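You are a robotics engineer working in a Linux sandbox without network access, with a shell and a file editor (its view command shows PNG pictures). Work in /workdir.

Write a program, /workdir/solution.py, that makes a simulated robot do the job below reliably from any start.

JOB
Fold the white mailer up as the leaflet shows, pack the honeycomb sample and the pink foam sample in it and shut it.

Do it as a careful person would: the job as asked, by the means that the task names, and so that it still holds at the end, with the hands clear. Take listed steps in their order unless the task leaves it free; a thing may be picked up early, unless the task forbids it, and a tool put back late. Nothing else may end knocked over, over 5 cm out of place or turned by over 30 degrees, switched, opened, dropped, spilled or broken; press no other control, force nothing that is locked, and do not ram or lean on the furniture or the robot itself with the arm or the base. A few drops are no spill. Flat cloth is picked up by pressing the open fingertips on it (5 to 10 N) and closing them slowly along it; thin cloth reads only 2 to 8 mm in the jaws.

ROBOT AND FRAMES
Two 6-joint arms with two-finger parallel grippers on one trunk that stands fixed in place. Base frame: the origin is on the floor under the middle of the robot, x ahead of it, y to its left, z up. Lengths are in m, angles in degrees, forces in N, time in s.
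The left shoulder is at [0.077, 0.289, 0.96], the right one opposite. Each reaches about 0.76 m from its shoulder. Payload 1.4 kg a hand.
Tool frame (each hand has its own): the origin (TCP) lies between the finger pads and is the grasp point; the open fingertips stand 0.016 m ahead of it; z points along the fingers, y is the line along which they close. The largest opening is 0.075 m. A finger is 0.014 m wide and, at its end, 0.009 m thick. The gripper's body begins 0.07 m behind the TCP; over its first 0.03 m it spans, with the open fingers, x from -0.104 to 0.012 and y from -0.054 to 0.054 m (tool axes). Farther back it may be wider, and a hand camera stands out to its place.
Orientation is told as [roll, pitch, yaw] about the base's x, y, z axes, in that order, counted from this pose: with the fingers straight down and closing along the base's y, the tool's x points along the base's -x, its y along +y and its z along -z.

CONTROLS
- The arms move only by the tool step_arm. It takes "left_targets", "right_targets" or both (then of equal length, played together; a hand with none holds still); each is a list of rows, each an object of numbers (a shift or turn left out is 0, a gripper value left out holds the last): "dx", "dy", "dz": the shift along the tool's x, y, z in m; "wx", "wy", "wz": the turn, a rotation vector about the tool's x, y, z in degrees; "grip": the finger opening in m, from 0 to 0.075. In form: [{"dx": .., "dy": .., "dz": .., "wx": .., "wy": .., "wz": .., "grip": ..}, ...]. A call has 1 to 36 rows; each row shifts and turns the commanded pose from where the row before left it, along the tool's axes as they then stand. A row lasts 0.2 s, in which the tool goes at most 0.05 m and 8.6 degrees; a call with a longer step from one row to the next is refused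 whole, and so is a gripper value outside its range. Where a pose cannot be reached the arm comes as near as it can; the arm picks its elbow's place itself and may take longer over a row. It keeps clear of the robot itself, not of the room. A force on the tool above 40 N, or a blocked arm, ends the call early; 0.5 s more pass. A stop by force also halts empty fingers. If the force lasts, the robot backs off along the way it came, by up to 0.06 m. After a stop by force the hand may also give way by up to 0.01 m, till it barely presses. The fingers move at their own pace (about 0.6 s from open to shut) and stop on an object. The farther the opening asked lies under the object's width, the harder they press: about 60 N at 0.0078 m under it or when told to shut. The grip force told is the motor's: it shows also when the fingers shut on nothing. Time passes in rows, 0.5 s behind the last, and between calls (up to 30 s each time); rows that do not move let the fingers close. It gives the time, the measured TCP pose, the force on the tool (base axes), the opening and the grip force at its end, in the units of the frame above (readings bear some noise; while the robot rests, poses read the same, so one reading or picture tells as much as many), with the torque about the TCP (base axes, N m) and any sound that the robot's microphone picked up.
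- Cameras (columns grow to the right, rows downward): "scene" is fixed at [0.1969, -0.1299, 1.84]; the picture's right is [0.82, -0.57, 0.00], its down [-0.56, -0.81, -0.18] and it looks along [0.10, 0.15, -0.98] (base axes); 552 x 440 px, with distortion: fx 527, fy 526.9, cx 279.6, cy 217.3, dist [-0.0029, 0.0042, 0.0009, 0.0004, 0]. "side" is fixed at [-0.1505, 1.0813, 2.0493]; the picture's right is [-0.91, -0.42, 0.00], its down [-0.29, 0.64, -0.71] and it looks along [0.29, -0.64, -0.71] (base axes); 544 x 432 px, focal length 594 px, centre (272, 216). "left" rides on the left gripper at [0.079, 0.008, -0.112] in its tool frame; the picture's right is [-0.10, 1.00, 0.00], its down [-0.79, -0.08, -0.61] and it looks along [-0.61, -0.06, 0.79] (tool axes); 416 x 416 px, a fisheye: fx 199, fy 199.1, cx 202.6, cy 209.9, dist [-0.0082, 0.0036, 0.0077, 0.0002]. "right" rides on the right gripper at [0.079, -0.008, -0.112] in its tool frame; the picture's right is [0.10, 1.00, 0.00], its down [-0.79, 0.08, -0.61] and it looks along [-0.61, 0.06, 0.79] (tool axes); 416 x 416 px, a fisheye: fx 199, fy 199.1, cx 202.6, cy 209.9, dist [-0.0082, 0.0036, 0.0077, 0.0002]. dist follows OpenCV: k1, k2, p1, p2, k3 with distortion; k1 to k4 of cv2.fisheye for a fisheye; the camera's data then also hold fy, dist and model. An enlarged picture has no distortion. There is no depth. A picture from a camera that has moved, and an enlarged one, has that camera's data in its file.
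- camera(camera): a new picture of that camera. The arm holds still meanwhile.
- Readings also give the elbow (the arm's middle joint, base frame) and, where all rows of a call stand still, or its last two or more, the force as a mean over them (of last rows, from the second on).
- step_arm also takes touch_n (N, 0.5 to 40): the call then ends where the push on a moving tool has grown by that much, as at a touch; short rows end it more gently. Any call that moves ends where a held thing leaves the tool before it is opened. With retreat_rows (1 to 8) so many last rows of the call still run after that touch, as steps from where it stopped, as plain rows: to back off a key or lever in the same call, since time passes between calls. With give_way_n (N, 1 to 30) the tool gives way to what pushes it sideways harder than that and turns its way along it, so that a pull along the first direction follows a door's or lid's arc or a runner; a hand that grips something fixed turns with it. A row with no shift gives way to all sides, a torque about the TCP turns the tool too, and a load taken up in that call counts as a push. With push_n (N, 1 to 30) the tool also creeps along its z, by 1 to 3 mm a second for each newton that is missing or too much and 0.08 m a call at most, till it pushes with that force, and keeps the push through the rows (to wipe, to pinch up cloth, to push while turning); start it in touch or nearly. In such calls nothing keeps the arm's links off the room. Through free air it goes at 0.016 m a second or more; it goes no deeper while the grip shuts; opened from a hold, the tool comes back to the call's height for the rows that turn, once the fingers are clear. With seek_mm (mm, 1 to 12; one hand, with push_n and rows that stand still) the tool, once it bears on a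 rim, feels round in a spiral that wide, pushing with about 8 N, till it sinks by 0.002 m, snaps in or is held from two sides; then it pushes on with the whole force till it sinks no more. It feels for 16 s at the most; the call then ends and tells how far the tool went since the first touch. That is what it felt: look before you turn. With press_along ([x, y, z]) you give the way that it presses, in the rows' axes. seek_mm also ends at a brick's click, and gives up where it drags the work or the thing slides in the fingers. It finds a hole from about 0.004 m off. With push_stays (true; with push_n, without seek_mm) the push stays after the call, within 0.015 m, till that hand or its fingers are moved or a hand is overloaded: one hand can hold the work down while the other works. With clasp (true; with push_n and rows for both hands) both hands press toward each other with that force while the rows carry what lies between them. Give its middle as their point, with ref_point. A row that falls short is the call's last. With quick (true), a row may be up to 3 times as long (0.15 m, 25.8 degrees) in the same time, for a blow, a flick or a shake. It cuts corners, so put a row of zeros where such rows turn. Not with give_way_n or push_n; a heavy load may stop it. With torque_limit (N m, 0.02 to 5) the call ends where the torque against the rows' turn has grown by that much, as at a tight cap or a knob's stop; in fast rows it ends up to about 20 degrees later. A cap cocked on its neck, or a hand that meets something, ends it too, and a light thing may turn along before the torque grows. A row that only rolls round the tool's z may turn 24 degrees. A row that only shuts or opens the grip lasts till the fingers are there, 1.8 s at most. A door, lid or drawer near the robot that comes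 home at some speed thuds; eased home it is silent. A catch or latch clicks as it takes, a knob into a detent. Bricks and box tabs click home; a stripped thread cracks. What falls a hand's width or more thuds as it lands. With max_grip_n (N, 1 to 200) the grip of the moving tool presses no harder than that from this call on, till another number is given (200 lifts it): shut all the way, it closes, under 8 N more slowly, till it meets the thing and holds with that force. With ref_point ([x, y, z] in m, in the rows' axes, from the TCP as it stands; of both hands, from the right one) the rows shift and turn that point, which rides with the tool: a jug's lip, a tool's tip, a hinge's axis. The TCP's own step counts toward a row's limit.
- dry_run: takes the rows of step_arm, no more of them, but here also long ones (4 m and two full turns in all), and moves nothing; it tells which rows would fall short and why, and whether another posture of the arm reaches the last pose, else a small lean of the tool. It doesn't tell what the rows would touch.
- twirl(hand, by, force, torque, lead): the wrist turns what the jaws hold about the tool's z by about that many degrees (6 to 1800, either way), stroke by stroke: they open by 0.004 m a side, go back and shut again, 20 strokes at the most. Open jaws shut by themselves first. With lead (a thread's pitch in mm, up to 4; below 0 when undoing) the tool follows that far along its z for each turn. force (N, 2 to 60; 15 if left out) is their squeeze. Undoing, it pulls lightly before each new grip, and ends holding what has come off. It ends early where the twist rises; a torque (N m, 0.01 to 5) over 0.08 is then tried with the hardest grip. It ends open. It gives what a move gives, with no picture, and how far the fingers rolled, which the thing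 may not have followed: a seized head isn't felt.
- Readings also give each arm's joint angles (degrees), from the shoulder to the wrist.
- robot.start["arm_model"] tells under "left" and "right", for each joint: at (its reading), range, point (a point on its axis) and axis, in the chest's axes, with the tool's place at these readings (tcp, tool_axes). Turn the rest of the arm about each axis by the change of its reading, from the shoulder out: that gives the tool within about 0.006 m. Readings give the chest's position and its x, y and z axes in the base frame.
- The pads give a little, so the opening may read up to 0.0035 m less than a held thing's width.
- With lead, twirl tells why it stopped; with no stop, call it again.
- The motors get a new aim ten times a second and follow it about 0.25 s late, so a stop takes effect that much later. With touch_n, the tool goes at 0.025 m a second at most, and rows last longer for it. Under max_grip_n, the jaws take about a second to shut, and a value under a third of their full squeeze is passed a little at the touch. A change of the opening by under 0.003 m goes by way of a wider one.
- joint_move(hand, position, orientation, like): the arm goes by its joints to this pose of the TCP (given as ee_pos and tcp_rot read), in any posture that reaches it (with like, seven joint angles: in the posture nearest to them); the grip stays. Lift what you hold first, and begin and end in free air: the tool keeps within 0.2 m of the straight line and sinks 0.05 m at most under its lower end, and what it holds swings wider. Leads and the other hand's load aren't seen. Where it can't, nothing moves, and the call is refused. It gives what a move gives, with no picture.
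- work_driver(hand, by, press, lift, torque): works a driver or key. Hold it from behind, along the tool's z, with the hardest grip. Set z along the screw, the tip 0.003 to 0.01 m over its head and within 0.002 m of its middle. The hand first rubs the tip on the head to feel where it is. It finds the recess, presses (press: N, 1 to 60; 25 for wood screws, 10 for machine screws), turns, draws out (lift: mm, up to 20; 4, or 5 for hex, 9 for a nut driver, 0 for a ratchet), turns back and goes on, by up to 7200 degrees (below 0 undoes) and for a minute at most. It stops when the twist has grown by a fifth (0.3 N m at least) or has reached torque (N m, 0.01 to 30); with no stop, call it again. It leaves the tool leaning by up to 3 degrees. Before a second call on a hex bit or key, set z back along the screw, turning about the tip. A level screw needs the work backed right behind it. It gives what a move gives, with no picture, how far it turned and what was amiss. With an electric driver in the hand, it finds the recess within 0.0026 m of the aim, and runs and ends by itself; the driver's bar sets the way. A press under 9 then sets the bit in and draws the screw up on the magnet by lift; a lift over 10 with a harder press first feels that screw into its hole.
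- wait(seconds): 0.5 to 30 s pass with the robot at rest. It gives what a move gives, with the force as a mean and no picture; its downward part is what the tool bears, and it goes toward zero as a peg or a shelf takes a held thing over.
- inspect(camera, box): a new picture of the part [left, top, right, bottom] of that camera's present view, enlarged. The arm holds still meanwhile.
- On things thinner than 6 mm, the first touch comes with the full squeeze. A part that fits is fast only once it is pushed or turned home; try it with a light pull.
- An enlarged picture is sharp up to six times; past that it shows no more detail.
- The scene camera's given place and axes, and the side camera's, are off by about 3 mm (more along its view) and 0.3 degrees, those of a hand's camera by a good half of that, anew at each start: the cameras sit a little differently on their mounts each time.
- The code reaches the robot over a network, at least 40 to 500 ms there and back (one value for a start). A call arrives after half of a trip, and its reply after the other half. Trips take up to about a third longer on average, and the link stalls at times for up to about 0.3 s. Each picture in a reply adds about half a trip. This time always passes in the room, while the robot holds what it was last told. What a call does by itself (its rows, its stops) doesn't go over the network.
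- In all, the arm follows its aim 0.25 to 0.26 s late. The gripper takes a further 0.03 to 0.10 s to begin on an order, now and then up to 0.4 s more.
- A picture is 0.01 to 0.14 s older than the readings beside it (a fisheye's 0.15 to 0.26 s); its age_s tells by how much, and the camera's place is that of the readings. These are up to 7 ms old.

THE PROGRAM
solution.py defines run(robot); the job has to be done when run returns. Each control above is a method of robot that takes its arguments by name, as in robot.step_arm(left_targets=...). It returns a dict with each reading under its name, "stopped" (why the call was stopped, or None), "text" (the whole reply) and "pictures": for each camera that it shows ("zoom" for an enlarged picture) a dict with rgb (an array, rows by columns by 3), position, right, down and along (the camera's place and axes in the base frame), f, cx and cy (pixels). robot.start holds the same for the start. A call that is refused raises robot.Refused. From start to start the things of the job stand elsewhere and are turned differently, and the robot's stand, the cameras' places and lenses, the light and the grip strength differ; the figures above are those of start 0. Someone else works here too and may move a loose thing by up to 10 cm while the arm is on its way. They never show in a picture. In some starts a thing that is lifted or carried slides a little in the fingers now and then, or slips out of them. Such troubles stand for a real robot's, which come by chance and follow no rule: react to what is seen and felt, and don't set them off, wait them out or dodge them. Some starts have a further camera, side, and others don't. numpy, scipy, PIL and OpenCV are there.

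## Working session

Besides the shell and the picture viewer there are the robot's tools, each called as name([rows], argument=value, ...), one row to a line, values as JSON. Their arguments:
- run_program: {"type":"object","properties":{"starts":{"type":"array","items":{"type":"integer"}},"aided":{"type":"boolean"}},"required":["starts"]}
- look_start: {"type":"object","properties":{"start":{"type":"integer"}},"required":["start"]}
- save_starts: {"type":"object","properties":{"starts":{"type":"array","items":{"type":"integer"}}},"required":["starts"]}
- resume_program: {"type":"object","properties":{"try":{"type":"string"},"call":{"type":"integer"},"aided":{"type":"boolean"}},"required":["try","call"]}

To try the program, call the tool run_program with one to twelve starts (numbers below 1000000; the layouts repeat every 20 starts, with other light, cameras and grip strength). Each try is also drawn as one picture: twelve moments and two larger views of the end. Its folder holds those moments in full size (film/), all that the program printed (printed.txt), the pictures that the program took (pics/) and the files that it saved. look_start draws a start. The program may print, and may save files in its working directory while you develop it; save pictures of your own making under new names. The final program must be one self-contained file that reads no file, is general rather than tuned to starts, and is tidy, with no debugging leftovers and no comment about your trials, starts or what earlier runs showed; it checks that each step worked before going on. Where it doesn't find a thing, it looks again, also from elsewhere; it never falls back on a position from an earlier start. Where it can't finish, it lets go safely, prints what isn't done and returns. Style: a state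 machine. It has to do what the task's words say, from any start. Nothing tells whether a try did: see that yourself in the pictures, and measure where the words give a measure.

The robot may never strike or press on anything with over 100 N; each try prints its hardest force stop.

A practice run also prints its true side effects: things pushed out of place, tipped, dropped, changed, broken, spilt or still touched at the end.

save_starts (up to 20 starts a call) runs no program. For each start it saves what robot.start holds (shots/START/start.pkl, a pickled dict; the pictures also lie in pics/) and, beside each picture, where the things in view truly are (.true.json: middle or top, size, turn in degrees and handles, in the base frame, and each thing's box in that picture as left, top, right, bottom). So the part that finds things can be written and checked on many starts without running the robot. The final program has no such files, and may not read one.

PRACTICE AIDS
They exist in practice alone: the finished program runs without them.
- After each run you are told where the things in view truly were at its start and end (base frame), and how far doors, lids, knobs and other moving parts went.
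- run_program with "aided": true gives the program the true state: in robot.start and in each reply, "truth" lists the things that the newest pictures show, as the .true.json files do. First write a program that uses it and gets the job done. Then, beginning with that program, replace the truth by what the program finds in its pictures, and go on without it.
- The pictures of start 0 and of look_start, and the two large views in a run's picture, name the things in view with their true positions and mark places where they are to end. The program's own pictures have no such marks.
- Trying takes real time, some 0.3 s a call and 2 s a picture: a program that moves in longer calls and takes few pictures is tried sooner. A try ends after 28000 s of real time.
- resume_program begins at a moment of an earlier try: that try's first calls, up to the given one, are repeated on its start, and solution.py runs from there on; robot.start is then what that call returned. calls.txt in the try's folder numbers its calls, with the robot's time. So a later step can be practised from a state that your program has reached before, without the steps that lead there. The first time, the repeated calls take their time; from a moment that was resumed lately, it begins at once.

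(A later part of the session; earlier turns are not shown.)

```bash
cd /workdir; cat src/c_arm.py src/d_eyes.py
```

```text
# ---------------------------------------------------------------- the arms

JOINTS = [0, 1, 3, 4, 5, 6]                             # the readings list a fixed joint too
TIP = np.array([0, 0, 0.016])                           # fingertips in the tool frame
STIFFNESS = np.array([80, 80, 80, 10, 10, 10.0])        # N m per radian of lag behind the command
PLAY = np.radians([0.37, 0.18, 0.05, 0.46, 0.7, 0.6])   # friction, as lag
PLAY_PER_NM = np.radians([0, 0.135, 0.19, 0.35, 0.6, 0])
DROOP = np.radians([0, 0, 0.3, 0, 0.12, 0])
FLEX_PER_NM = np.radians([0, 0.045, 0, 0.4, 0.38, 0])   # give between a motor and its link
SLACK_LOADED = np.radians([0, 0.06, 0, 0.11, 0.11, 0.03])
SLACK_MOVING = np.radians([0.13, 0.06, 0, 0.04, 0.07, 0.06])
MARGINS = np.radians([[3, 3, 23, 3, 3, 3], [-3] * 6])   # kept from the joints' lower and upper ends
HAND_TIPS = np.array([(79, 0, -128), (-85, 35, -105), (-85, -35, -105), (-45, 0, -200)]) / 1000   # camera, body, wrist
TRUNK_CORNER = 0.169, 0.845                             # x and z within which the hands may not be sent
BRISK = dict(step=30, swing=8)


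class Trouble(Exception):
    """A step cannot go on as planned."""


def read_pose(reply, hand):
    R = Rotation.from_euler('xyz', reply[hand + '_tcp_rot'], degrees=True).as_matrix() @ FINGERS_DOWN
    return np.array(reply[hand + '_ee_pos']), R


class Arm:
    """Kinematics of one arm, with its calibration and a model of its soft, sticking joints."""

    def __init__(self, start, hand):
        self.hand = hand
        model = start['arm_model'][hand]
        chest, origin = np.array(start['chest axes']).T, np.array(start['chest position'])
        self.zero = np.radians(model['at'])[JOINTS]
        self.limits = np.radians(model['range'])[JOINTS].T
        self.points = np.array(model['point'])[JOINTS] @ chest.T + origin
        self.axes = unit(np.array(model['axis'])[JOINTS] @ chest.T)
        self.tcp = chest @ model['tcp'] + origin, chest @ square_up(model['tool_axes'])
        p, R = read_pose(start, hand)
        lens, view = picture_pose(start['pictures'][hand])
        self.mount = R.T @ (lens - p), R.T @ view
        self.errors = np.zeros(18)      # joint zeros, camera mount (shift, turn), arm's foot (shift, turn)
        self.heading = np.zeros(6)      # the way each joint moved last
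        self.trim = np.zeros(6)
        self.read(start)
        self.restart()

    def read(self, reply):
        self.angles = reply[self.hand + '_joint angles']
        self.q = self.reading(*read_pose(reply, self.hand))
        self.opening = reply[self.hand + '_grip_width'] * 1000

    def reading(self, p, R):
        return self.inverse(p, R, np.radians(self.angles)[JOINTS], self.limits)[0] - SLACK_MOVING * self.heading

    def restart(self):
        """Takes the present posture as the one wanted, with no load."""
        self.wanted, self.reversal, self.sent = self.q.copy(), self.q.copy(), self.q.copy()
        self.heading, self.load, self.grip = np.zeros(6), np.zeros(6), None
        self.command = self.chain(self.q)[:2]

    def chain(self, q):
        """TCP pose by the readings, and the joints' points and axes."""
        R, t = np.eye(3), np.zeros(3)
        points, axes = np.zeros((6, 3)), np.zeros((6, 3))
        for j in range(6):
            points[j], axes[j] = R @ self.points[j] + t, R @ self.axes[j]
            R = R @ rot(self.axes[j] * (q[j] - self.zero[j]))
            t = points[j] - R @ self.points[j]
        return R @ self.tcp[0] + t, R @ self.tcp[1], points, axes

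    def jacobian(self, q):
        p, R, points, axes = self.chain(q)
        return np.hstack([np.cross(axes, p + R @ TIP - points), axes]).T

    def inverse(self, p, R, q, limits):
        """Readings for a TCP pose, and the miss. At a joint's limit the tool leans, so that the tips keep their place."""
        low, high = limits
        q = np.clip(q, low, high)
        for _ in range(30):
            at, axes_now, points, axes = self.chain(q)
            tip = at + axes_now @ TIP
            miss = np.r_[p + R @ TIP - tip, 0.05 * rotvec(R @ axes_now.T)]
            J = np.hstack([np.cross(axes, tip - points), 0.05 * axes]).T
            for _ in range(2):
                step = np.linalg.solve(J.T @ J + 1e-6 * np.eye(6), J.T @ miss)
                J[:, ((q <= low) & (step < 0)) | ((q >= high) & (step > 0))] = 0
            if np.abs(step).max() < 1e-4:
                break
            q = np.clip(q + step * min(1, 0.3 / np.abs(step).max()), low, high)
        return q, norm(miss)

    def weight(self, q):
        """The torque of the links' weight at each joint."""
        p, R, points, axes = self.chain(q)
        torque = np.zeros(6)
        for last, mass, centre in ((1, 1.0, points[2]), (2, 0.6, (points[2] + points[3]) / 2), (3, 0.5, points[4]),
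                                   (5, 0.8, p + R @ [-0.035, 0, -0.11])):
            arms = (centre - points)[:last + 1]
            torque[:last + 1] += 9.81 * mass * (axes[:last + 1, 1] * arms[:, 0] - axes[:last + 1, 0] * arms[:, 1])
        return torque

    def bend(self, q):
        torque = self.weight(q)
        return FLEX_PER_NM * torque + SLACK_LOADED * np.tanh(torque / 0.03)

    def true_tcp(self, bent, errors):
        p, R = self.chain(bent + errors[:6])[:2]
        foot = rot(errors[15:])
        return self.points[0] + errors[12:15] + foot @ (p - self.points[0]), foot @ R

    def tip(self, q=None):
        """True place of the fingertips and the tool's axes."""
        q = self.q if q is None else q
        p, R = self.true_tcp(q + self.bend(q), self.errors)
        return p + R @ TIP, R

    def lens(self, bent, errors):
        """True place and axes of the hand's camera."""
        p, R = self.true_tcp(bent, errors)
        return p + R @ (self.mount[0] + errors[6:9]), R @ rot(errors[9:12]) @ self.mount[1]

    def posture_in(self, picture):
        lens, view = picture_pose(picture)
        R = view @ self.mount[1].T
        q = self.reading(lens - R @ self.mount[0], R)
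        return q + self.bend(q)

    def solve(self, p, R, seed=None):
        """Readings at which the fingertips are truly at this pose, and by how much they would miss it."""
        seed = self.wanted if seed is None else seed
        foot = rot(self.errors[15:])
        tcp = self.points[0] + foot.T @ (p - R @ TIP - self.errors[12:15] - self.points[0])
        q, miss = self.inverse(tcp, foot.T @ R, seed + self.errors[:6], self.limits + MARGINS + self.errors[:6])
        return q - self.errors[:6] - self.bend(q), miss

    def reaches(self, ways):
        """Whether these waypoints can be reached in turn, clear of the trunk."""
        q = self.wanted
        for target in ways:
            q, miss = self.solve(target.p, target.R, q)
            off_trunk = ((target.p + HAND_TIPS @ target.R.T)[:, ::2] - TRUNK_CORNER).max(1).min()
            if miss > 1e-3 or off_trunk < 0.03:
                return False
        return True

    def bearing(self, p):
        """Direction in degrees and distance from the arm's foot to a point."""
        x, y = (p - self.points[0])[:2]
        return np.degrees(np.arctan2(y, x)), np.hypot(x, y)

    def aim(self, q, load):
        """The pose to command so that the joints come to q while the fingertips exert this load."""
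        moved = q - self.reversal
        going = (moved * self.heading > 0) | (np.abs(moved) > 0.001)
        self.heading[going], self.reversal[going] = np.sign(moved[going]), q[going]
        self.wanted, self.load = q, load
        torque = self.jacobian(q).T @ load
        play = PLAY + PLAY_PER_NM * np.abs(torque - self.weight(q))
        lead = play * self.heading - DROOP + self.trim + torque / STIFFNESS
        self.sent = np.clip(q + lead, self.limits[0] + 0.01, self.limits[1] - 0.01)
        return self.chain(self.sent)[:2]

    def force_for(self, shift):
        """The force at the fingertips that bends the joints by this shift."""
        J = self.jacobian(self.q)[:3]
        return np.linalg.solve(J / STIFFNESS @ J.T + 0.001 * np.eye(3), shift)


class Rig:
    """Moves both arms along waypoints."""

    def __init__(self, robot):
        self.robot = robot
        self.arms = {hand: Arm(robot.start, hand) for hand in HANDS}
        self.clicks = 0

    def call(self, control, **arguments):
        try:
            reply = getattr(self.robot, control)(**arguments)
        except self.robot.Refused as refusal:
            raise Trouble(f'{control} was refused: {refusal}') from refusal
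        if 'left_ee_pos' in reply:
            for arm in self.arms.values():
                arm.read(reply)
        self.clicks += 'click' in reply['text']
        return reply

    def wait(self, seconds):
        self.call('wait', seconds=seconds)

    def grip(self, hand, mm, newtons=200):
        self.call('step_arm', max_grip_n=newtons, **{hand + '_targets': [{'grip': mm / 1000}] + [{}] * 5})
        self.arms[hand].grip = mm

    def resend(self):
        """Sets the commanded poses outright; rows count from them, and a stop resets them."""
        for hand, arm in self.arms.items():
            p, R = arm.command
            angles = Rotation.from_matrix(R @ FINGERS_DOWN).as_euler('xyz', degrees=True)
            self.call('joint_move', hand=hand, position=p.tolist(), orientation=angles.tolist(), like=list(arm.angles))
            arm.grip = None

    def restart(self):
        for arm in self.arms.values():
            arm.restart()
        self.resend()

    def rows_to(self, hand, pose, grip, count):
        arm = self.arms[hand]
        (p0, R0), (p, R) = arm.command, pose
        twist = rotvec(R0.T @ R) / count
        rows = [dict(zip(('dx', 'dy', 'dz', 'wx', 'wy', 'wz'),
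                         np.r_[(R0 @ rot(twist * i)).T @ (p - p0) / count, np.degrees(twist)].tolist()))
                for i in range(count)]
        if grip is not None and grip != arm.grip:
            rows[0]['grip'], arm.grip = float(grip) / 1000, grip
        arm.command = pose
        return rows

    def rows_needed(self, hand, pose):
        p0, R0 = self.arms[hand].command
        return max(1, int(np.ceil(max(norm(pose[0] - p0) / 0.048, norm(rotvec(R0.T @ pose[1])) / 0.146))))

    def send(self, plan, rest):
        """Plays a list of {hand: (commanded pose, grip)}. Card that yields in the jaws counts as lost and ends a
        call; the move then goes on from there."""
        done = stops = 0
        while done < len(plan):
            rows, source = {hand: [] for hand in plan[0]}, []
            while done < len(plan):
                count = max(self.rows_needed(hand, pose) for hand, (pose, _) in plan[done].items())
                if source and len(source) + count + rest > 36:
                    break
                for hand, (pose, grip) in plan[done].items():
                    rows[hand] += self.rows_to(hand, pose, grip, count)
                source += [done] * count
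                done += 1
            still = [{}] * (rest if done == len(plan) else 0)
            reply = self.call('step_arm', **{hand + '_targets': rows[hand] + still for hand in rows})
            if reply['stopped']:
                stops += 1
                if 'held' not in reply['stopped'] or stops > 4:
                    raise Trouble(reply['stopped'])
                row = next(int(word) for word in reply['stopped'].split() if word.isdigit())
                done = source[min(row, len(source)) - 1]
                for hand, (pose, _) in plan[max(done - 1, 0)].items():
                    self.arms[hand].command = pose
                self.resend()
            elif 'out of reach' in reply['text']:
                raise Trouble('a pose was out of reach')

    def move_both(self, paths, step=20, swing=5, rest=2):
        """Moves the hands together, at most step mm and swing degrees a row, and rests some rows at the end."""
        plan = []
        for i in range(max(map(len, paths.values()))):
            legs, count = {}, 1
            for hand, path in paths.items():
                arm, end = self.arms[hand], path[min(i, len(path) - 1)]
                p, R = arm.tip(arm.wanted)
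                twist = rotvec(R.T @ end.R)
                legs[hand] = p, R, arm.load, twist, end
                count = max(count, norm(end.p - p) * 1000 / step, np.degrees(norm(twist)) / swing,
                            norm((end.load - arm.load)[:3]) / 3)
            for k in np.linspace(0, 1, int(np.ceil(count - 0.01)) + 1)[1:]:
                plan.append({})
                for hand, (p, R, load, twist, end) in legs.items():
                    arm = self.arms[hand]
                    q, miss = arm.solve(p + (end.p - p) * k, R @ rot(twist * k))
                    if miss > 0.02:
                        raise Trouble('a pose is out of reach')
                    plan[-1][hand] = arm.aim(q, load + (end.load - load) * k), end.grip
        self.send(plan, rest)

    def move(self, hand, *path, **pace):
        self.move_both({hand: path}, **pace)

    def settle(self, hand, within=1.5):
        """Works off what friction has left of a move through free air."""
        arm = self.arms[hand]
        for _ in range(2):
            if norm(arm.tip()[0] - arm.tip(arm.wanted)[0]) * 1000 < within:
                break
            miss = arm.wanted - arm.q
            short = (np.abs(miss) > 0.002) & (miss * arm.heading > 0)
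            past = (np.abs(miss) > 0.002) & ~short
            arm.trim[short] += miss[short]
            arm.heading[past], arm.trim[past] = np.sign(miss[past]), 0
            self.send([{hand: (arm.aim(arm.wanted, arm.load), None)}], 2)
        arm.trim[:] = 0

    def follow(self, hand, way_at, stations, most, within, step=5):
        """Pushes along a path against a springy load, adding force (up to most) wherever the fingers lag."""
        arm, extra = self.arms[hand], np.zeros(3)
        for station in stations:
            for _ in range(4):
                target = way_at(station)
                force = target.load[:3] + extra
                force *= min(1, most / (norm(force) + 1e-9))
                self.move(hand, target.pushing(force), step=step)
                miss = target.p - arm.tip()[0]
                extra = force - target.load[:3] + 0.6 * arm.force_for(miss)
                if norm(miss) * 1000 < within:
                    break


# ---------------------------------------------------------------- the cameras

ERROR_SIZES = np.array([0.03] * 6 + [0.002] * 3 + [0.003] * 3 + [0.002] * 3 + [0.004] * 3)
FIXED = np.zeros(3 + len(PANELS))


class Eyes:
    """Takes pictures, and calibrates arms and cameras on the flat blank."""

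    def __init__(self, rig):
        self.rig = rig
        self.scene = rig.robot.start['pictures']['scene']
        self.scene_shift, self.scene_turn = np.zeros(3), np.eye(3)
        self.rounds = []

    def hand(self, hand):
        arm = self.rig.arms[hand]
        picture = self.rig.call('camera', camera=hand)['pictures'][hand]
        doubt = (0.008, 0.07) if not self.rounds else (0.001 + 0.0005 * norm(arm.load[:3]), 0.006)
        return View(picture, *arm.lens(arm.posture_in(picture), arm.errors), doubt)

    def overhead(self, centre=None, radius=0.26):
        """The scene camera's whole picture, or an enlarged part round a point."""
        if centre is None:
            picture = self.rig.call('camera', camera='scene')['pictures']['scene']
        else:
            whole = View(self.scene, *picture_pose(self.scene), (0, 0))
            half = radius / norm(centre - whole.lens) * self.scene['f']
            corners = np.clip(whole.project(centre) + [[-half], [half]], 0, self.scene['rgb'].shape[1::-1])
            picture = self.rig.call('inspect', camera='scene', box=corners.ravel().astype(int).tolist())['pictures']['zoom']
        lens, axes = picture_pose(picture)
        doubt = (0.004, 0.006) if not self.rounds else (0.001, 0.0005)
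        return View(picture, lens + self.scene_shift, self.scene_turn @ axes, doubt)

    def sight(self, hand, blank):
        """The arm's posture and its camera's pose in the blank's frame, or None if the blank is not seen well."""
        view = self.hand(hand)
        view.doubt = np.repeat((0.008, 0.03 if self.rounds else 0.07), 3)
        _, (points,) = fit([view], blank, FIXED, rounds=11)
        if points < 80:
            return None
        return hand, self.rig.arms[hand].posture_in(view.picture), blank.local(view.lens), blank.R.T @ view.axes

    def calibrate(self, blank, sightings):
        """Fits the arms' errors and the blank's place to these and earlier sightings. Returns whether they agree."""
        rounds, arms = self.rounds + [(blank.pose, sightings)], self.rig.arms

        def unpack(x):
            errors = x[:36].reshape(2, 18) * ERROR_SIZES
            errors[:, 16] += 0.02 * x[36]       # the trunk leans under both arms alike
            places = [Frame(pose + shift * [0.01, 0.01, 1]) for (pose, _), shift in zip(rounds, x[37:].reshape(-1, 3))]
            return dict(zip(HANDS, errors)), places

        def misses(x):
            errors, places = unpack(x)
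            rows = [x]
            for place, (_, seen) in zip(places, rounds):
                for hand, posture, lens, axes in seen:
                    p, R = arms[hand].lens(posture, errors[hand])
                    twist = rotvec(place.R @ axes @ R.T)
                    lever = R @ arms[hand].mount[1].T @ (TIP - arms[hand].mount[0])
                    rows += [(place.point(lens) - p + np.cross(twist, lever)) / 0.0005, twist / 0.002]
            return np.concatenate(rows)

        result = least_squares(misses, np.zeros(37 + 3 * len(rounds)), loss='soft_l1', f_scale=2, ftol=1e-4)
        if np.percentile(np.abs(result.fun[len(result.x):]), 90) > 4:
            return False
        errors, places = unpack(result.x)
        for hand, arm in arms.items():
            arm.errors = errors[hand]
        blank.place(places[-1].pose)
        self.rounds = rounds
        return True

    def align_scene(self, blank):
        view = self.overhead(blank.point((0, 70, 0)))
        view.doubt = np.repeat((0.004, 0.008), 3)
        _, (points,) = fit([view], blank, FIXED)
        if points > 60:
            lens, axes = picture_pose(view.picture)
            self.scene_shift, self.scene_turn = view.lens - lens, view.axes @ axes.T

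    def measure(self, box, unsure):
        raise NotImplementedError
```

```bash
cd /workdir; sed -n 1,345p src/e_job.py
```

```text
# ---------------------------------------------------------------- the job

PLACE_FOR_SIDES = 0.38, 0.19, -85       # x, y and yaw at which both arms reach all that they need to
PLACE_FOR_PACKING = 0.38, 0.10, -85
PLACE_FOR_CLOSING = 0.40, 0.13, -85
CREASE_TIME = 12                        # s for which a fold is held so that it sets
LOOKOUTS = {'left': [(0.30, 0.42, 0.95), (0.30, 0.24, 0.98), (0.33, 0.10, 0.98)],
            'right': [(0.27, -0.17, 0.95), (0.33, -0.13, 0.99), (0.24, -0.23, 0.98)]}
SIGHTING_POSES = {                      # u, v, z, spin, to_u, to_v
    'left': [(-180, 60, 120, -40, -10, -10), (-50, 130, 50, -80, 20, 10), (-10, -10, 80, 60, 0, 30),
             (-190, -10, 120, 90, 50, 0), (-170, 10, 80, 70, 40, 30), (-30, -50, 120, 40, -10, 30),
             (-20, 130, 120, -70, -10, 10), (-80, 150, 80, -80, 60, 30)],
    'right': [(220, -30, 120, -10, -10, -10), (180, 70, 50, -10, -60, 30), (150, 130, 50, 50, -30, 30),
              (100, -50, 120, 90, 10, 20), (180, -40, 120, 90, -60, 10), (80, 10, 60, 30, 10, 30),
              (60, -20, 80, -50, -20, 30), (170, 30, 50, -60, -40, -10)]}
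STACK = {'honeycomb': 2.8, 'foam': 20.8}    # height of each sample's underside in the mailer
CLOSING = [(0, 61, 0, 0.02), (3, 75, 0.06, 0.06), (7, 90, 0.14, 0.1), (12, 100, 0.28, 0.13), (19, 106, 0.32, 0.16),
           (26, 112, 0.2, 0.17), (33, 118, 0.14, 0.18), (41, 123, 0.12, 0.19), (48, 126, 0.12, 0.19),
           (54, 126, 0.13, 0.18), (60, 124, 0.15, 0.17), (65, 120, 0.2, 0.16),
           (70, 115, 0.2, 0.14)]        # angles of the lid and the tuck, and the moments that they need


def near(pose, place, mm, degrees):
    return norm(pose[:2] - place[:2]) < mm / 1000 and abs(pose[2] - place[2]) < degrees


def sample_rim(pose, margin=0):
    half_u, half_v = SAMPLE_HALF + margin
    return Frame(pose).point(rim_of(oblong(-half_u, half_u, -half_v, half_v), 12)[0])


def blank_covers(place, points, margin):
    spots = Frame(place).local(points)[..., :2]
    return np.any([((spots > np.min(panel.outline, 0) - margin) & (spots < np.max(panel.outline, 0) + margin)).all(-1)
                   for panel in PANELS.values()], 0)


def table_grid(xs, ys):
    return np.array([[(x, y, TABLE) for y in ys] for x in xs])


class Hands:
    """The moves that the states share."""

    def __init__(self, robot):
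        self.rig = Rig(robot)
        self.arms, self.move = self.rig.arms, self.rig.move
        self.eyes = Eyes(self.rig)
        self.box = Mailer((0.35, 0.18, -81))
        self.folds = self.box.folds
        self.table_end = -0.25

    def look(self, **expected):
        """Measures the mailer anew; the folds that were worked on are given with the angles expected."""
        self.folds.update(expected)
        self.rig.wait(0.5)
        self.eyes.measure(self.box, list(expected))

    def home(self, *hands):
        spots = {hand: self.box.way((SIDE[hand] * 230, -10, 130), lean(0, -SIDE[hand] * 25, 5)) for hand in hands}
        self.rig.move_both({hand: [spot, spot.opened(0)] for hand, spot in spots.items()}, **BRISK)

    def press(self, hand, spot, force):
        self.move(hand, spot.raised(55), spot.raised(6), **BRISK)
        self.move(hand, spot.pressing(3), spot.pushing(self.box.R @ force), step=8)

    def unpress(self, hand, spot):
        self.move(hand, spot.pressing(3), spot.raised(2), spot.raised(30), **BRISK)

    def hold_flap(self):
        spot = self.box.way((146, 5, 6), lean(0, -35, 0), 0)
        self.press('right', spot, (0, 0, -14))
        return spot

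    def fingertip(self, hand, p):
        """The shut fingers at a point, leaning as far as the reach demands."""
        direction, distance = self.arms[hand].bearing(p)
        return way(p, turn(z=direction) @ turn(y=-interp(distance, [0.3, 0.58, 0.68], [0, 35, 52])) @ FINGERS_DOWN, 0)

    def drag(self, place):
        """Slides the blank with a fingertip on each side flap."""
        def finger(hand, pose):
            return self.fingertip(hand, Frame(pose).point((SIDE[hand] * 135, interp(self.box.pose[0], [0.25, 0.4], [40, 10]), 4)))
        way_left = 1.15 * (place - self.box.pose)       # the card slips a little under the fingers
        count = int(max(norm(way_left[:2]) / 0.008, abs(way_left[2]) / 3)) + 1
        stations = [{hand: finger(hand, self.box.pose + way_left * k / count) for hand in HANDS} for k in range(count + 2)]
        self.rig.move_both({hand: [w.raised(66), w.raised(11)] for hand, w in stations[0].items()}, **BRISK)
        self.rig.move_both({hand: [w.raised(2), w.pressing(9)] for hand, w in stations[0].items()}, step=8)
        self.rig.move_both({hand: [a[hand].pushing(4.5 * unit(b[hand].p - a[hand].p) - 9 * UP)
                                   for a, b in zip(stations, stations[1:])] for hand in HANDS})
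        ends = {hand: way(self.arms[hand].tip()[0], w.R) for hand, w in stations[count].items()}
        self.rig.move_both({hand: [w.pressing(7), w.raised(4), w.raised(50)] for hand, w in ends.items()})
        self.box.place(place)
        self.home(*HANDS)
        self.look()

    def meet_edge(self, hand, spot, along, force):
        """Sets the shut fingers down at a spot beside a cut edge and slides them against it."""
        arm, start = self.arms[hand], spot.moved(-0.005 * along)
        down = 4 * UP * (spot.p[2] < TABLE + 0.001)
        self.move(hand, start.raised(50), start.raised(16), **BRISK)
        self.move(hand, start.raised(5), step=3)
        self.rig.settle(hand, 1)
        self.move(hand, start.raised(-1), start.raised(-1).pushing(-down), step=4)
        for _ in range(5):
            before = arm.tip()[0]
            self.move(hand, way(before + 0.002 * along, spot.R).pushing(force * along - 0.875 * down), step=2)
            if (arm.tip()[0] - before) @ along < 0.001:
                if (spot.p - arm.tip()[0]) @ along < 0.001:
                    break
                force += 1.5
        return arm.tip()[0]

    def lift_by_edge(self, hand, panel, point, hinge, folds_at, axes_at, angles, forces):
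        """Swings a flat panel up by friction: the fingers press its cut edge toward the hinge and go along the arc.
        The forces are for meeting the edge, for holding on to it and for lifting."""
        box, (meet, hold, lift) = self.box, forces

        def edge(angle):
            return on(panel, folds_at(angle), *point, -0.5)

        def at(angle, share=1):
            force = hold * unit(hinge - edge(angle)) + inward(panel, folds_at(angle)) * interp(angle, [0, 14], [0, lift])
            return box.way(edge(angle) + offset, axes_at(angle), 0, force * share)
        first, last = angles
        along = unit((hinge - edge(first)) * [1, 1, 0])
        spot = edge(first) - 7 * along - UP * min(edge(first)[2], 10)
        offset = box.local(self.meet_edge(hand, box.way(spot, axes_at(first), 0), box.R @ along, meet)) - edge(first)
        self.move(hand, *(at(a) for a in np.r_[first:first + 18:3, first + 18:last:5, last]))
        self.move(hand, *(at(a, interp(a, [45, 80], [0, 0.8])) for a in range(last - 10, 34, -10)))
        return at(40, 0)

    def front_grip(self, hand, angle=90, grip=0):
        u, R = (55, lean(90, -30, 0)) if hand == 'right' else (-50, lean(-90, 28, 0))
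        return self.box.way(on('front', {'front': angle}, u, -82), turn(x=90 - angle) @ R, grip)

    def hold_front(self, hand, place=None, angle=90, gap=45):
        """Pinches the front wall, carries the mailer to a place and holds it down."""
        around = self.front_grip(hand, min(self.folds['front'], 90), gap)
        self.move(hand, around.backed(70), **BRISK)
        self.rig.settle(hand, 3)
        self.move(hand, around, step=12)
        self.move(hand, around.opened(12), self.front_grip(hand, angle), step=2, rest=3)
        if not 0.5 < self.arms[hand].opening < 6:
            raise Trouble('the front wall is not in the jaws')
        if place is not None:
            self.box.place(place)
            self.move(hand, self.front_grip(hand, angle).pressing(1), step=10, swing=3)
            self.rig.settle(hand)
        self.move(hand, self.front_grip(hand, angle).pressing(9))
        self.folds['front'] = angle
        self.home(OTHER[hand])
        self.look()

    def let_go(self, hand, gap, back):
        """Eases off, opens the jaws and draws them back from what they held."""
        arm = self.arms[hand]
        held = way(*arm.tip(arm.wanted))
        self.move(hand, held, held.opened(gap), rest=3)
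        self.move(hand, held.backed(back))
        self.home(hand)

    def bring_to(self, place, mm=25, degrees=6):
        if not near(self.box.pose, place, mm, degrees):
            hand = 'left' if self.box.pose[1] > 0.1 else 'right'
            self.hold_front(hand, place, gap=32)
            self.let_go(hand, 30, 70)
            self.look()

    def riding(self, hand):
        """A function that moves the mailer's model along with the hand that holds it."""
        (p0, R0), pose = self.arms[hand].tip(), self.box.pose

        def ride():
            p, R = self.arms[hand].tip()
            spin = np.degrees(rotvec(R @ R0.T)[2])
            self.box.place([*(p[:2] + turn(z=spin)[:2, :2] @ (pose[:2] - p0[:2])), pose[2] + spin])
        return ride

    def roll_inner_wall(self, hand):
        """Stands the side flap up and, with the jaws astride it, rolls its inner wall over the ears."""
        s, box = SIDE[hand], self.box
        mirror = np.array([-s, 1, 1])

        def axes(slant):
            return turn(y=s * slant) @ lean(0, 0, 28)

        def at(roll):
            slant, top = interp(roll, [0, 60, 120], [40, 30, 0]), min(90, roll * 0.85)
            back = np.array([-cosd(roll), 0, sind(roll)])
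            touch = (np.array([-98.4 + 6.8 * sind(top), -10, 60.2 + 6.8 * cosd(top)])
                     + 20 * np.array([sind(roll), 0, cosd(roll)]) + back * interp(roll, [0, 50], [6, 1.4]))
            force = -unit(back + UP * interp(roll, [0, 60, 120], [0, 0.3, 1])) * interp(roll, [0, 20, 100], [2, 4, 4.5])
            return box.way((touch - 21 * np.array([cosd(slant), 0, sind(slant)])) * mirror, axes(slant), 42, force * mirror)
        self.move(hand, *(box.way((s * u, -10, z), axes(slant), 0) for u, z, slant in (
            (235, 45, 35), (195, 50, 35), (160, 70, 40), (130, 88, 45), (114, 92, 45))))
        self.move(hand, *(at(roll) for roll in range(0, 121, 10)), step=5)
        self.rig.wait(8)

    def side_grip(self, hand, z, grip=None, push=0, u=95):
        return self.box.way((SIDE[hand] * u, -12 + interp(z, [20, 48], [0, 2]), z), lean(0, 0, 28), grip,
                            (0, 0.3 * push, -push))

    def latch(self, hand):
        """Squeezes the rolled wall and strokes it down till its tab clicks into the slot."""
        clicks = self.rig.clicks
        self.move(hand, self.side_grip(hand, 40, 34, 2, 91), self.side_grip(hand, 24, 34, 2, 91), step=4)
        for squeeze in (8.3, 9.2, 7.3):
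            self.move(hand, self.side_grip(hand, 24))
            self.move(hand, self.side_grip(hand, 24, squeeze), rest=5)
            for z, push in ((22, 5), (20, 9), (18, 12), (15, 14)):
                if self.rig.clicks == clicks:
                    self.move(hand, self.side_grip(hand, z, None, push), step=2)
            self.move(hand, self.side_grip(hand, 19, None, 3))
            self.move(hand, self.side_grip(hand, 20, 22), rest=3)
            if self.rig.clicks > clicks:
                break
        self.move(hand, self.side_grip(hand, 24))
        return self.rig.clicks > clicks

    def find_sample(self, name):
        """Looks for a sample on the table, from one place after another."""
        for lookout in LOOKOUTS['right']:
            self.move('right', way(lookout, FINGERS_DOWN, 75), rest=5, **BRISK)
            self.views = [self.eyes.hand('right'), self.eyes.overhead()]
            pose, score = max((search(sample_probes([view], name, 0), (0.42, 0, 0), (0.27, 0.47, 89), (0.015, 0.015, 15))
                               for view in self.views), key=lambda found: found[1])
            if score > 0.42 and self.table_seen(sample_rim(pose, 20)).mean() > 0.35:
                return pose
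        raise Trouble(f'the {name} sample is not to be seen')

    def table_seen(self, points):
        return np.max([view.read(view.maps['table'], view.project(points)) for view in self.views], 0) > 0.5

    @staticmethod
    def sample_grip(pose, floor, grasp):
        """In the mailer, the hand leans a little away from the lid."""
        spin, slant = grasp
        away = 9 if floor else 0
        return Frame(pose + [0, 0, spin]).way((0, 0, floor + 5 + away / 3), turn(x=away) @ lean(90, -slant, 0))

    def choose_grasp(self, pose, goal, floor):
        """A spin and slant with which the right hand can take a sample up and set it down, keeping over the table."""
        for slant in (30, 20, 10, 40, 0, -10, -20):
            for spin in (0, 180):
                ends = self.sample_grip(pose, 0, (spin, slant)), self.sample_grip(goal, floor, (0, slant))
                bulk = np.vstack([end.p + HAND_TIPS @ end.R.T for end in ends])
                if (((bulk[:, 0] < 0.3) | (bulk[:, 1] > self.table_end + 0.02)).all()
                        and self.arms['right'].reaches([ends[0].raised(80), ends[0], ends[1].raised(70), ends[1]])):
                    return spin, slant
        return None

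    def carry(self, name, pose, goal, floor):
        """Takes a sample to a goal, unless it turns out to have been moved or slips out of the jaws."""
        arm, grasp = self.arms['right'], self.choose_grasp(pose, goal, floor)
        self.move('right', self.sample_grip(pose, 0, grasp).opened(75).raised(110), **BRISK)
        self.move('right', self.sample_grip(pose, 0, grasp).raised(45), rest=5)
        seen, score = search(sample_probes([self.eyes.hand('right')], name, 0), pose, (0.03, 0.03, 20), (0.006, 0.006, 6))
        if score < 0.35 or not near(seen, pose, 20, 15):
            return
        take, put = self.sample_grip(seen, 0, grasp), self.sample_grip(goal, floor, (0, grasp[1]))
        above = self.sample_grip(np.r_[Frame(goal).point((0, -14, 0))[:2], goal[2]], 88, (0, grasp[1])) if floor else put.raised(35)
        beside = Frame(goal).point((180, -40, 0)) if floor else (take.p + put.p) / 2
        between = self.sample_grip(np.r_[beside[:2], arm.bearing(beside)[0] - 180], 0, (0, grasp[1])).raised(95 if floor else 35)
        self.move('right', take.raised(25))
        self.rig.settle('right')
        self.move('right', take, step=6)
        self.rig.settle('right')
        self.rig.grip('right', 0, 15)
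        for target in (take.raised(35), between, above, put):
            if 46 < arm.opening < 60:
                self.move('right', target, step=6 if target is put else 15)
                self.rig.settle('right', 2)
        self.rig.grip('right', 63)
        held = way(*arm.tip(arm.wanted))
        self.move('right', above if norm(held.p - put.p) < 0.001 else held.raised(35), step=10, rest=5)

    def draw_in(self, name, pose):
        """Slides a sample that the jaws cannot get at toward the middle of the arm's reach."""
        top = Frame(pose).point((0, 0, SAMPLE_HEIGHT[name] + 2))
        along = unit(np.r_[[0.42, -0.2] - pose[:2], 0])
        first, last = self.fingertip('right', top), self.fingertip('right', top + 0.07 * along)
        self.press('right', first, (0, 0, -5))
        self.move('right', first.pushing(3 * along - 5 * UP), last.pushing(3 * along - 5 * UP), step=8)
        self.unpress('right', way(*self.arms['right'].tip()))

    def set_aside(self, name, pose, unfit):
        """Moves a sample to the nearest free part of the table from which it can be packed."""
        if not self.choose_grasp(pose, np.array([0.38, -0.2, -150]), 0):
            return self.draw_in(name, pose)
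        goals = [np.array([x, y, yaw]) for x in np.arange(0.28, 0.53, 0.02) for y in np.arange(-0.34, -0.05, 0.02)
                 for yaw in (-180, -150, -120, -90)]
        for goal in sorted(goals, key=lambda goal: norm(goal[:2] - pose[:2])):
            room = np.vstack([sample_rim(goal, margin) for margin in (-15, 10, 35)])
            free = self.table_seen(room) | (np.abs(Frame(pose).local(room)[:, :2]) < SAMPLE_HALF + 18).all(1)
            if (free.all() and not unfit(goal) and self.choose_grasp(pose, goal, 0)
                    and self.choose_grasp(goal, np.array(PLACE_FOR_PACKING), 3)):
                return self.carry(name, pose, goal, 0)
        raise Trouble(f'there is no free place for the {name} sample')


class Job(Hands):
    """Each state either finds its step done and names the next state, or works on the step and names itself."""

    def survey(self):
        """Clears the view and finds the flat blank."""
        self.rig.restart()
        p, R = self.arms['right'].tip()
        self.move('right', way([min(p[0], 0.23) if p[1] < -0.25 else p[0], p[1], max(p[2], 0.95)], R), **BRISK)
        self.move('right', way([0.23, -0.17, 0.95], FINGERS_DOWN), **BRISK)
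        for lookout in LOOKOUTS['left']:
            self.move('left', way(lookout, FINGERS_DOWN), rest=5, **BRISK)
            self.views = [self.eyes.overhead(), self.eyes.hand('left'), self.eyes.hand('right')]
            for view in self.views:
                pose, score = search(mailer_probes([view], self.box), (0.38, 0.15, -90), (0.2, 0.3, 64), (0.02, 0.02, 8))
                if score > 0.5:
                    self.box.place(pose)
                    self.choose_place()
                    return 'calibrate rough'
        return 'survey'

    def choose_place(self):
        """The blank must lie with its base on the table, its lid short of what stands behind, and within reach."""
        self.views, xs = self.views[:1], np.arange(0.1, 0.7, 0.004)
        edge = xs[self.table_seen(table_grid(xs, np.arange(-0.3, 0.6, 0.01))).mean(1) > 0.08].min(initial=0.3)
        lane = table_grid(xs, np.arange(0.12, 0.3, 0.01))
        free = self.table_seen(lane) | blank_covers(self.box.pose, lane, 10)
        depth = xs[(xs > 0.53) & (free.mean(1) < 0.8)].min(initial=0.7)
        self.place_for_walls = np.array([np.clip(depth - 0.29, max(edge + 0.06, 0.29), 0.35), 0.18, -81])

    def calibrate(self, kind):
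        """Shows the blank to each hand's camera from several poses."""
        count, clearance = (4, 20) if kind == 'rough' else (8, 0)
        stage, sightings = Frame(self.place_for_walls), []
        park = {hand: [stage.way((s * 250, -10, 150), lean(0, -s * 20, 5), 0)] for hand, s in SIDE.items()}
        self.rig.move_both(park, **BRISK)
        for hand in HANDS:
            for pose in SIGHTING_POSES[hand][:count]:
                self.move(hand, stage.way(pose[:3], lean(*pose[3:])).raised(clearance), rest=5, **BRISK)
                sightings.append(self.eyes.sight(hand, self.box))
            self.move(hand, *park[hand], **BRISK)
        sightings = [sighting for sighting in sightings if sighting]
        if len(sightings) < 2 * count - 2 or not self.eyes.calibrate(self.box, sightings):
            return 'survey'
        self.eyes.align_scene(self.box)
```

```bash
cd /workdir; sed -n 346,669p src/e_job.py
```

```text
        return 'make_room honeycomb' if kind == 'rough' else 'lift_back'

    def make_room(self, name):
        """Sets a sample aside if the blank or the hands need its place."""
        def in_the_way(pose, margin=0):
            rim = sample_rim(pose, margin)
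            on_the_way = np.linspace(self.box.pose, self.place_for_walls, 5)
            return (any(blank_covers(place, rim, 30).any() for place in (self.place_for_walls, PLACE_FOR_SIDES))
                    or any(blank_covers(place, rim, 3).any() for place in on_the_way))
        pose = self.find_sample(name)
        ys = np.arange(-0.6, -0.1, 0.01)
        self.table_end = ys[self.table_seen(table_grid(np.arange(0.33, 0.55, 0.02), ys)).mean(0) > 0.4].min(initial=-0.2)
        if not in_the_way(pose):
            return 'make_room foam' if name == 'honeycomb' else 'place_blank'
        self.set_aside(name, pose, lambda goal: in_the_way(goal, 10))
        return f'make_room {name}'

    def place_blank(self):
        if near(self.box.pose, self.place_for_walls, 9, 3):
            return 'calibrate fine'
        self.drag(self.place_for_walls)
        return 'place_blank'

    def lift_back(self):
        """Breaks the back crease, so that the lid stays up at a slant."""
        if self.folds['back'] > 33:
            return 'tip_blank'
        if not near(self.box.pose, self.place_for_walls, 25, 6):
            self.drag(self.place_for_walls)
        hold = self.box.way((30, 5, 6), lean(70, -30, 28), 0)
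        self.press('right', hold, (-2, 3, -14))
        self.look()
        first, reach = max(self.folds['back'], 0), interp(self.box.pose[0], [0.33, 0.37], [0, 7])
        end = self.lift_by_edge(
            'left', 'left_wing', (-107, 197.6), np.array([-30, 51, 0]),
            lambda a: {'back': a, 'lid': interp(a - first, [0, 16, 100], [0, 11, 10]),
                       'left_wing': interp(a - first, [0, 12], [0, 3])},
            lambda a: lean(0, 0, interp(a, [0, 30, 70], [reach, 5, 0])), (first, 90), (6, 6, 2.2))
        self.move('left', end.moved(self.box.R @ [0, 0.012, 0.015]), self.box.way((-150, 130, 170), lean()),
                  self.box.way((-190, 60, 170), lean()))
        self.unpress('right', hold)
        self.move('right', self.box.way((150, -20, 110), lean(45, -30, 10)), **BRISK)
        self.home(*HANDS)
        self.look(back=42, base=0)
        return 'lift_back'

    def tip_blank(self):
        """Presses a back ear down, so that the blank rocks on to its lid and the front wall stands in the air."""
        box, back = self.box, self.folds['back']
        if self.folds['base'] + self.folds['front'] > 30:
            return 'fold_front'
        self.move('left', box.way((-150, 60, 110), lean()), **BRISK)
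        self.move('left', *(box.way(on('left_back_ear', {'back': a}, -125, 92, 5), lean())
                            for a in (back + 20, back, back - 10, back - 20, 5)), step=10)
        self.move('left', box.way((-125, 92, 170), lean()), box.way((-200, 70, 170), lean(0, 15, 0)))
        self.home('left')
        self.look(base=back, back=back)
        return 'tip_blank'

    def fold_front(self):
        """Pinches the front wall, stands the base on the table again and folds the wall far over."""
        box, tilt, angle = self.box, self.folds['base'], self.folds['base'] + self.folds['front']
        if self.folds['front'] > 72:
            return 'fold_back'
        if angle < 30:
            return 'tip_blank'

        def at(tilt, angle, grip=0, push=0, moment=0):
            crease = on('base', {'base': tilt}, 40, -51.5)
            tip = on('front', {'base': tilt, 'front': angle - tilt}, 40, -85.5)
            return box.way(tip, turn(x=90 - max(angle, 65)) @ lean(-90, 20), grip, -push * UP,
                           np.cross(crease - tip, -push * UP) / 1000 - [moment, 0, 0])
        around, pinched, low = at(tilt, angle, 60), max(angle, 65), max(tilt - 6, 0)
        around = around.moved(box.R @ turn(x=90 - pinched) @ [0, -0.005, 0])
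        self.move('left', box.way((-170, -40, 190), lean(-30, 20, 10)), around.backed(75), **BRISK)
        self.move('left', around, step=10)
        self.move('left', at(max(tilt - 2, 0), (angle + pinched) / 2, 20), at(low, pinched, push=2), step=4, rest=3)
        if not 0.5 < self.arms['left'].opening < 6:
            raise Trouble('the front wall is not in the jaws')
        for share, step in ((0.25, 10), (0.5, 10), (0.75, 3), (1, 3)):
            self.move('left', at(low * (1 - share), pinched + (90 - pinched) * share, push=3, moment=0.25), step=step)
        self.move('left', *(at(0, a, push=4, moment=0.25) for a in range(95, 141, 5)))
        self.rig.wait(CREASE_TIME)
        self.move('left', *(at(0, a, push=2) for a in range(140, 84, -5)))
        hold = self.hold_flap()
        self.let_go('left', 30, 60)
        self.unpress('right', hold)
        self.home('right')
        self.look(base=0, front=83, back=32)
        return 'fold_front'

    def fold_back(self):
        """Pushes the lid from behind till the back wall is folded far over."""
        box, first = self.box, self.folds['back']
        if first > 70:
            return 'fold_ears left'
        hold = self.hold_flap()
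        self.look(base=0)

        def at(angle, gap=0):
            folds = {'back': angle, 'lid': interp(angle, [first, 95], [0, 12]), 'tuck': interp(angle, [first, 95], [0, 4])}
            touch = on('tuck', folds, 20, interp(angle, [70, 105], [264.5, 245]), -HALF_CARD)
            beside = 0, interp(angle, [30, 70, 100, 140], [3, 7, 7, 3]) + gap, interp(angle, [70, 90, 110, 140], [-16, -6, 0, 1])
            return box.way(touch + beside, lean(interp(angle, [50, 90], [45, 0]), 0, interp(angle, [50, 90], [20, 0])), 0,
                           inward('tuck', folds) * interp(angle, [first, 95], [0, 1.6]))
        self.move('left', box.way((-170, 100, 230), lean(0, 10, 10)), box.way((-20, 170, 240), lean(0, 0, 15)),
                  at(first, 15).raised(45), at(first, 15), **BRISK)
        self.move('left', *(at(a) for a in np.r_[first:136:5, 138]))
        self.rig.wait(CREASE_TIME)
        self.move('left', *(at(a, (130 - a) / 3).pushing((0, 0, 0)) for a in range(130, 69, -10)))
        self.move('left', box.way((20, 135, 215), lean(0, 0, 20)), box.way((-190, 125, 190), lean(0, 10, 15)), **BRISK)
        self.unpress('right', hold)
        self.home(*HANDS)
        self.look(back=81)
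        return 'fold_back'

    def fold_ears(self, hand):
        """Folds this side's ears in with a fingertip, while the other hand holds the front wall."""
        box, s = self.box, SIDE[hand]
        walls = [wall for wall in ('back', 'front') if self.folds[f'{hand}_{wall}_ear'] < 58]
        if not walls:
            return 'fold_ears right' if hand == 'left' else 'fold_side left'
        self.hold_front(OTHER[hand], None if near(box.pose, PLACE_FOR_SIDES, 15, 4) else PLACE_FOR_SIDES)
        for wall in walls:
            ear, end, R = f'{hand}_{wall}_ear', 1 if wall == 'back' else -1, lean(-s * 60, -s * 30, 20)

            def at(angle, gap=0):
                folds = {ear: angle, 'front': 90,
                         'back': interp(angle, [0, 15, 60, 100, 140], [self.folds['back'], 92, 90, 84, 80])}
                way_in = inward(ear, folds)
                tip = (on(ear, folds, s * 129, end * 65.5) - way_in * (9 + gap)) * [1, 1, 0] + 14 * UP
                axes = R if wall == 'back' else lean(-s * 60, -s * 30, interp(angle, [60, 130], [20, 3]))
                return box.way(tip, axes, 0, way_in * [1, 1, 0] * interp(angle, [0, 12], [0, 1.8]) * (gap == 0))
            first = max(self.folds[ear], 0)
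            self.move(hand, box.way((s * 190, end * 72, 50), R, 0), box.way((s * 160, end * 72, 16), R), at(first, 10), **BRISK)
            self.move(hand, *(at(a) for a in np.r_[first:135:10, 140]), step=10)
            self.rig.wait(CREASE_TIME)
            self.move(hand, *(at(a, (140 - a) / 10) for a in range(130, 69, -10)), box.way((s * 150, end * 25, 30), R))
        self.home(hand)
        self.let_go(OTHER[hand], 40, 70)
        self.look(**{f'{hand}_{wall}_ear': 82 for wall in walls}, front=85, back=self.folds['back'])
        return f'fold_ears {hand}'

    def fold_side(self, hand):
        """Lifts a side flap, rolls it over the ears and latches it, while the other hand holds the mailer."""
        box, s, holder = self.box, SIDE[hand], OTHER[hand]
        outer, top, inner = (f'{hand}_{part}' for part in ('outer', 'top', 'inner'))
        if self.folds[top] + self.folds[inner] > 170:
            return 'fold_side right' if hand == 'left' else 'pack honeycomb'
        self.bring_to(PLACE_FOR_SIDES)
        if holder == 'right':
            def lid_grip(angle, grip=0):
                return box.way(on('lid', {'back': angle}, 70, 155), turn(x=angle - 90) @ lean(90, -58, 0), grip)
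            around = lid_grip(self.folds['back'] + self.folds['lid'] / 2, 55)
            self.move(holder, around.backed(110), **BRISK)
            self.move(holder, around, step=15)
            self.move(holder, around.opened(10), around.opened(0), rest=3)
            self.move(holder, around.opened(0).pressing(3), lid_grip(90).pressing(4), step=5)
            self.move(holder, lid_grip(90).pressing(9))
            self.look(back=88)
        else:
            self.move(holder, self.side_grip(holder, 30, 40).backed(70), **BRISK)
            self.move(holder, self.side_grip(holder, 30, 40), step=12)
            self.move(holder, self.side_grip(holder, 30, 0), rest=4)
            self.move(holder, self.side_grip(holder, 30).pressing(8))
            self.look()
        for _ in range(3):
            if on(inner, self.folds, s * 222, 0)[2] > 58:
                break
            bent, first = dict(self.folds), max(self.folds[outer], 0)
            end = self.lift_by_edge(
                hand, inner, (s * 222, -22), np.array([s * 98.4, -22, 0]),
                lambda a: {outer: a} | {name: bent[name] + interp(a - first, [0, 14], [0, 6]) for name in (top, inner)},
                lambda a: lean(0, 0, interp(a, [10, 70], [0, 22])), (first, 85), (4, 3, 1.3))
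            self.move(hand, end._replace(R=box.R @ lean(0, 0, 22)).moved(box.R @ [s * 0.03, 0, 0]))
            self.look(**{outer: 40, top: 3, inner: 0})
        else:
            raise Trouble('the side flap does not stay up')
        self.roll_inner_wall(hand)
        self.latch(hand)
        self.let_go(hand, 40, 70)
        self.let_go(holder, *((50, 110) if holder == 'right' else (40, 70)))
        self.look(**{outer: 90, top: 90, inner: 90}, back=87)
        return f'fold_side {hand}'

    def pack(self, name):
        """Lays a sample into the mailer."""
        self.bring_to(PLACE_FOR_PACKING, 12, 4)
        goal = np.array([*self.box.point((0, 5, 0))[:2], self.box.pose[2]])
        pose = self.find_sample(name)
        if not self.choose_grasp(pose, goal, STACK[name]):
            self.set_aside(name, pose, lambda pose: False)
            return f'pack {name}'
        self.carry(name, pose, goal, STACK[name])
        _, score = search(sample_probes([self.eyes.hand('right')], name, STACK[name]), goal, (0.024, 0.04, 24), (0.006, 0.006, 6))
        if near(self.arms['right'].tip()[0] * [1, 1, 0], goal * [1, 1, 0], 100, 1):
            self.move('right', self.box.way((170, -40, 110), lean(70, -30, 5)), **BRISK)
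        self.home('right')
        self.look()
        return f'pack {name}' if score < 0.35 else 'pack foam' if name == 'honeycomb' else 'fold_tuck'

    def fold_tuck(self):
        """Twists the tuck over with the open jaws astride it."""
        box = self.box
        if self.folds['tuck'] > 50:
            return 'fold_wing right'
        self.hold_front('left', PLACE_FOR_CLOSING, 85, 32)
        first, back = max(self.folds['tuck'], 0), self.folds['back']

        def at(angle, grip=None, moment=0):
            R = turn(x=back - 90 + angle) @ lean(90, -interp(angle, [0, 60], [72, 86]), 0) @ turn(z=139)
            tip = on('tuck', {'back': back, 'tuck': angle}, 64, 209.9 + interp(angle, [0, 110], [29, 32]))
            return box.way(tip + 2.5 * R[:, 0], R, grip, (0, 10 * moment, 0), (moment, 0, 0))
        self.move('right', at(first, 48).backed(80), at(first).backed(50), **BRISK)
        self.rig.settle('right', 3)
        self.move('right', at(first), step=15)
        self.move('right', at(first, 22), rest=3)
        self.move('right', *(at(a, moment=interp(a, [0, 15, 40, 110], [0, 0.22, 0.14, 0.2])) for a in np.r_[first + 5:116:5]),
                  swing=4)
        self.rig.wait(CREASE_TIME)
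        self.move('right', *(at(a) for a in range(115, 66, -6)))
        self.let_go('right', 40, 60)
        self.let_go('left', 30, 70)
        self.look(tuck=60)
        return 'fold_tuck'

    def fold_wing(self, hand):
        """Sweeps a wing round with one finger and clamps it flat against the lid, so that it stays upright."""
        box, s, wing = self.box, SIDE[hand], f'{hand}_wing'
        if self.folds[wing] > 86:
            return 'fold_wing left' if hand == 'right' else 'shut_lid'
        self.hold_front(OTHER[hand], None if near(box.pose, PLACE_FOR_CLOSING, 15, 4) else PLACE_FOR_CLOSING, 90, 32)
        ride, upright = self.riding(OTHER[hand]), turn(x=self.folds['back'] - 90)

        def at(out, ahead, grip, force=(0, 0), spin=0):
            ride()
            R = upright @ turn(z=-s * spin) @ lean(90, 55 if hand == 'left' else -78, 0)
            tip = on('lid', self.folds, s * (87.2 + out), 163, ahead) + R[:, 1] * np.sign(R[1, 1]) * (grip / 2 + 4.5)
            return box.way(tip, R, grip, upright @ [s * force[0], -force[1], 0])
        sweep = {0: (35, -10, 64, (0, 0.5), 4), 14: (35, 2, 64, (0, 2), 4), 30: (35, 13, 64, (0, 2.5), 4),
                 48: (32, 23, 64, (-0.5, 2.2), 4), 65: (24, 31, 64, (-1, 1.2), 3), 85: (12, 35, 64, (-1.5, 0.5), 2),
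                 100: (0, 35, 64, (-2, 0)), 115: (-12, 32, 64, (-2, -0.7)), 125: (-18, 28, 42, (-2, -0.5)),
                 145: (-28, 24, 36, (-1.5, 0))}
        self.move(hand, at(85, 0, 64), at(85, -35, 64, spin=4), at(35, -35, 64, spin=4), **BRISK)
        self.rig.settle(hand)
        self.rig.follow(hand, lambda angle: at(*sweep[angle]), sweep, 6, 4)
        self.move(hand, at(-28, 13, 14, (-1, 0)), step=3)
        self.rig.wait(CREASE_TIME)
        self.move(hand, *(at(out, 28, 32) for out in (-26, -6, 14, 40)), step=4)
        self.move(hand, at(70, 28, 32), **BRISK)
        self.home(hand)
        self.let_go(OTHER[hand], 30, 70)
        self.look(**{wing: 93}, tuck=self.folds['tuck'])
        return f'fold_wing {hand}'

    def shut_lid(self):
        """With a finger behind the mailer as a stop, steers the tuck in behind the front wall and presses the lid home."""
        box = self.box
        if self.folds['lid'] > 84:
            return None
        self.bring_to(PLACE_FOR_CLOSING)

        def stop(z, gap=0):
            return box.way((50, 63 + gap, z + 5), lean(0, -52, -7), 0)

        def steer(station, gap=0):
            lid, tuck, *moments = station
            folds = {'back': interp(lid, [0, 12], [85, 91]), 'lid': lid, 'tuck': tuck}
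            touch, slant = on('tuck', folds, 45, 238.9, -HALF_CARD), interp(lid, [0, 25, 50], [12, 14, 28])
            levers = [(on('tuck', folds | {name: folds[name] + 1}, 45, 238.9, -HALF_CARD) - touch)[1:] / np.radians(1000)
                      for name in ('lid', 'tuck')]
            grip = 40 if lid < 45 else 33
            tip = touch - gap * inward('tuck', folds) + turn(x=slant)[:, 1] * (grip / 2 + interp(lid, [0, 15], [4, 0]))
            return box.way(tip, lean(-90, 8, slant), grip, np.r_[0, np.linalg.solve(levers, moments)])

        def press(lid, grip, push=0):
            slant = interp(lid, [72, 77, 88], [18, 8, 18])
            tip = on('lid', {'back': 91, 'lid': lid}, 45, 180, -HALF_CARD) - turn(x=slant)[:, 1] * grip / 2
            return box.way(tip, lean(-90, 8, slant), grip).pressing(push)
        behind = box.way((160, 85, 70), lean(0, -45, 5), 0)
        self.move('right', behind, stop(20, 14), stop(8, 14), **BRISK)
        self.rig.settle('right')
        self.move('right', stop(5), step=5)
        self.rig.settle('right')
        self.move('right', stop(0).pressing(3), stop(0).pressing(10), step=4)
        self.look()
        slack = max(box.local(self.arms['right'].tip()[0])[1] - 60, 0)
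        box.place([*box.point((0, slack, 0))[:2], box.pose[2]])     # the mailer will slide up to the stop
        self.move('left', box.way((-170, 0, 215), lean(-60, 20, 15)), steer(CLOSING[0], 35), steer(CLOSING[0], 10), **BRISK)
        self.rig.settle('left')
        self.rig.follow('left', steer, CLOSING, 9, 5)
        for station in ((73, 33, 3), (77, 60, 3), (82, 60, 4), (88, 60, 5), (91, 60, 8), (92, 60, 12)):
            self.move('left', press(*station), step=4)
        self.move('left', press(92, 44, 12), press(92, 32, 12), rest=4)
        self.rig.wait(CREASE_TIME)
        self.move('left', press(92, 50, 12), rest=3)
        self.move('left', press(90, 50).raised(2), press(90, 50).raised(60), step=5)
        self.move('right', stop(0).pressing(3), stop(4, 5), stop(20, 14), behind)
        self.home(*HANDS)
        self.look(lid=90, tuck=90, back=90, front=88)
        return 'shut_lid'

    def back_off(self):
        """Lets go of whatever is held and takes both hands clear."""
        self.rig.restart()
        for hand, arm in self.arms.items():
            self.rig.grip(hand, min(arm.opening + 25, 75) if arm.opening > 1 else 0)
        for hand, arm in self.arms.items():
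            self.move(hand, way(*arm.tip()).raised(3).backed(70), step=10)
        self.home(*HANDS)


def run(robot):
    job, state, visits = Job(robot), 'survey', Counter()
    while state and visits[state] < 5:
        visits[state] += 1
        name, *arguments = state.split()
        try:
            state = getattr(job, name)(*arguments)
        except Trouble as trouble:
            print(f'{state}: {trouble}')
            job.back_off()
            job.look()
    print(f'Not done: {state} and what follows.' if state else 'The mailer is folded, packed and shut.')
```

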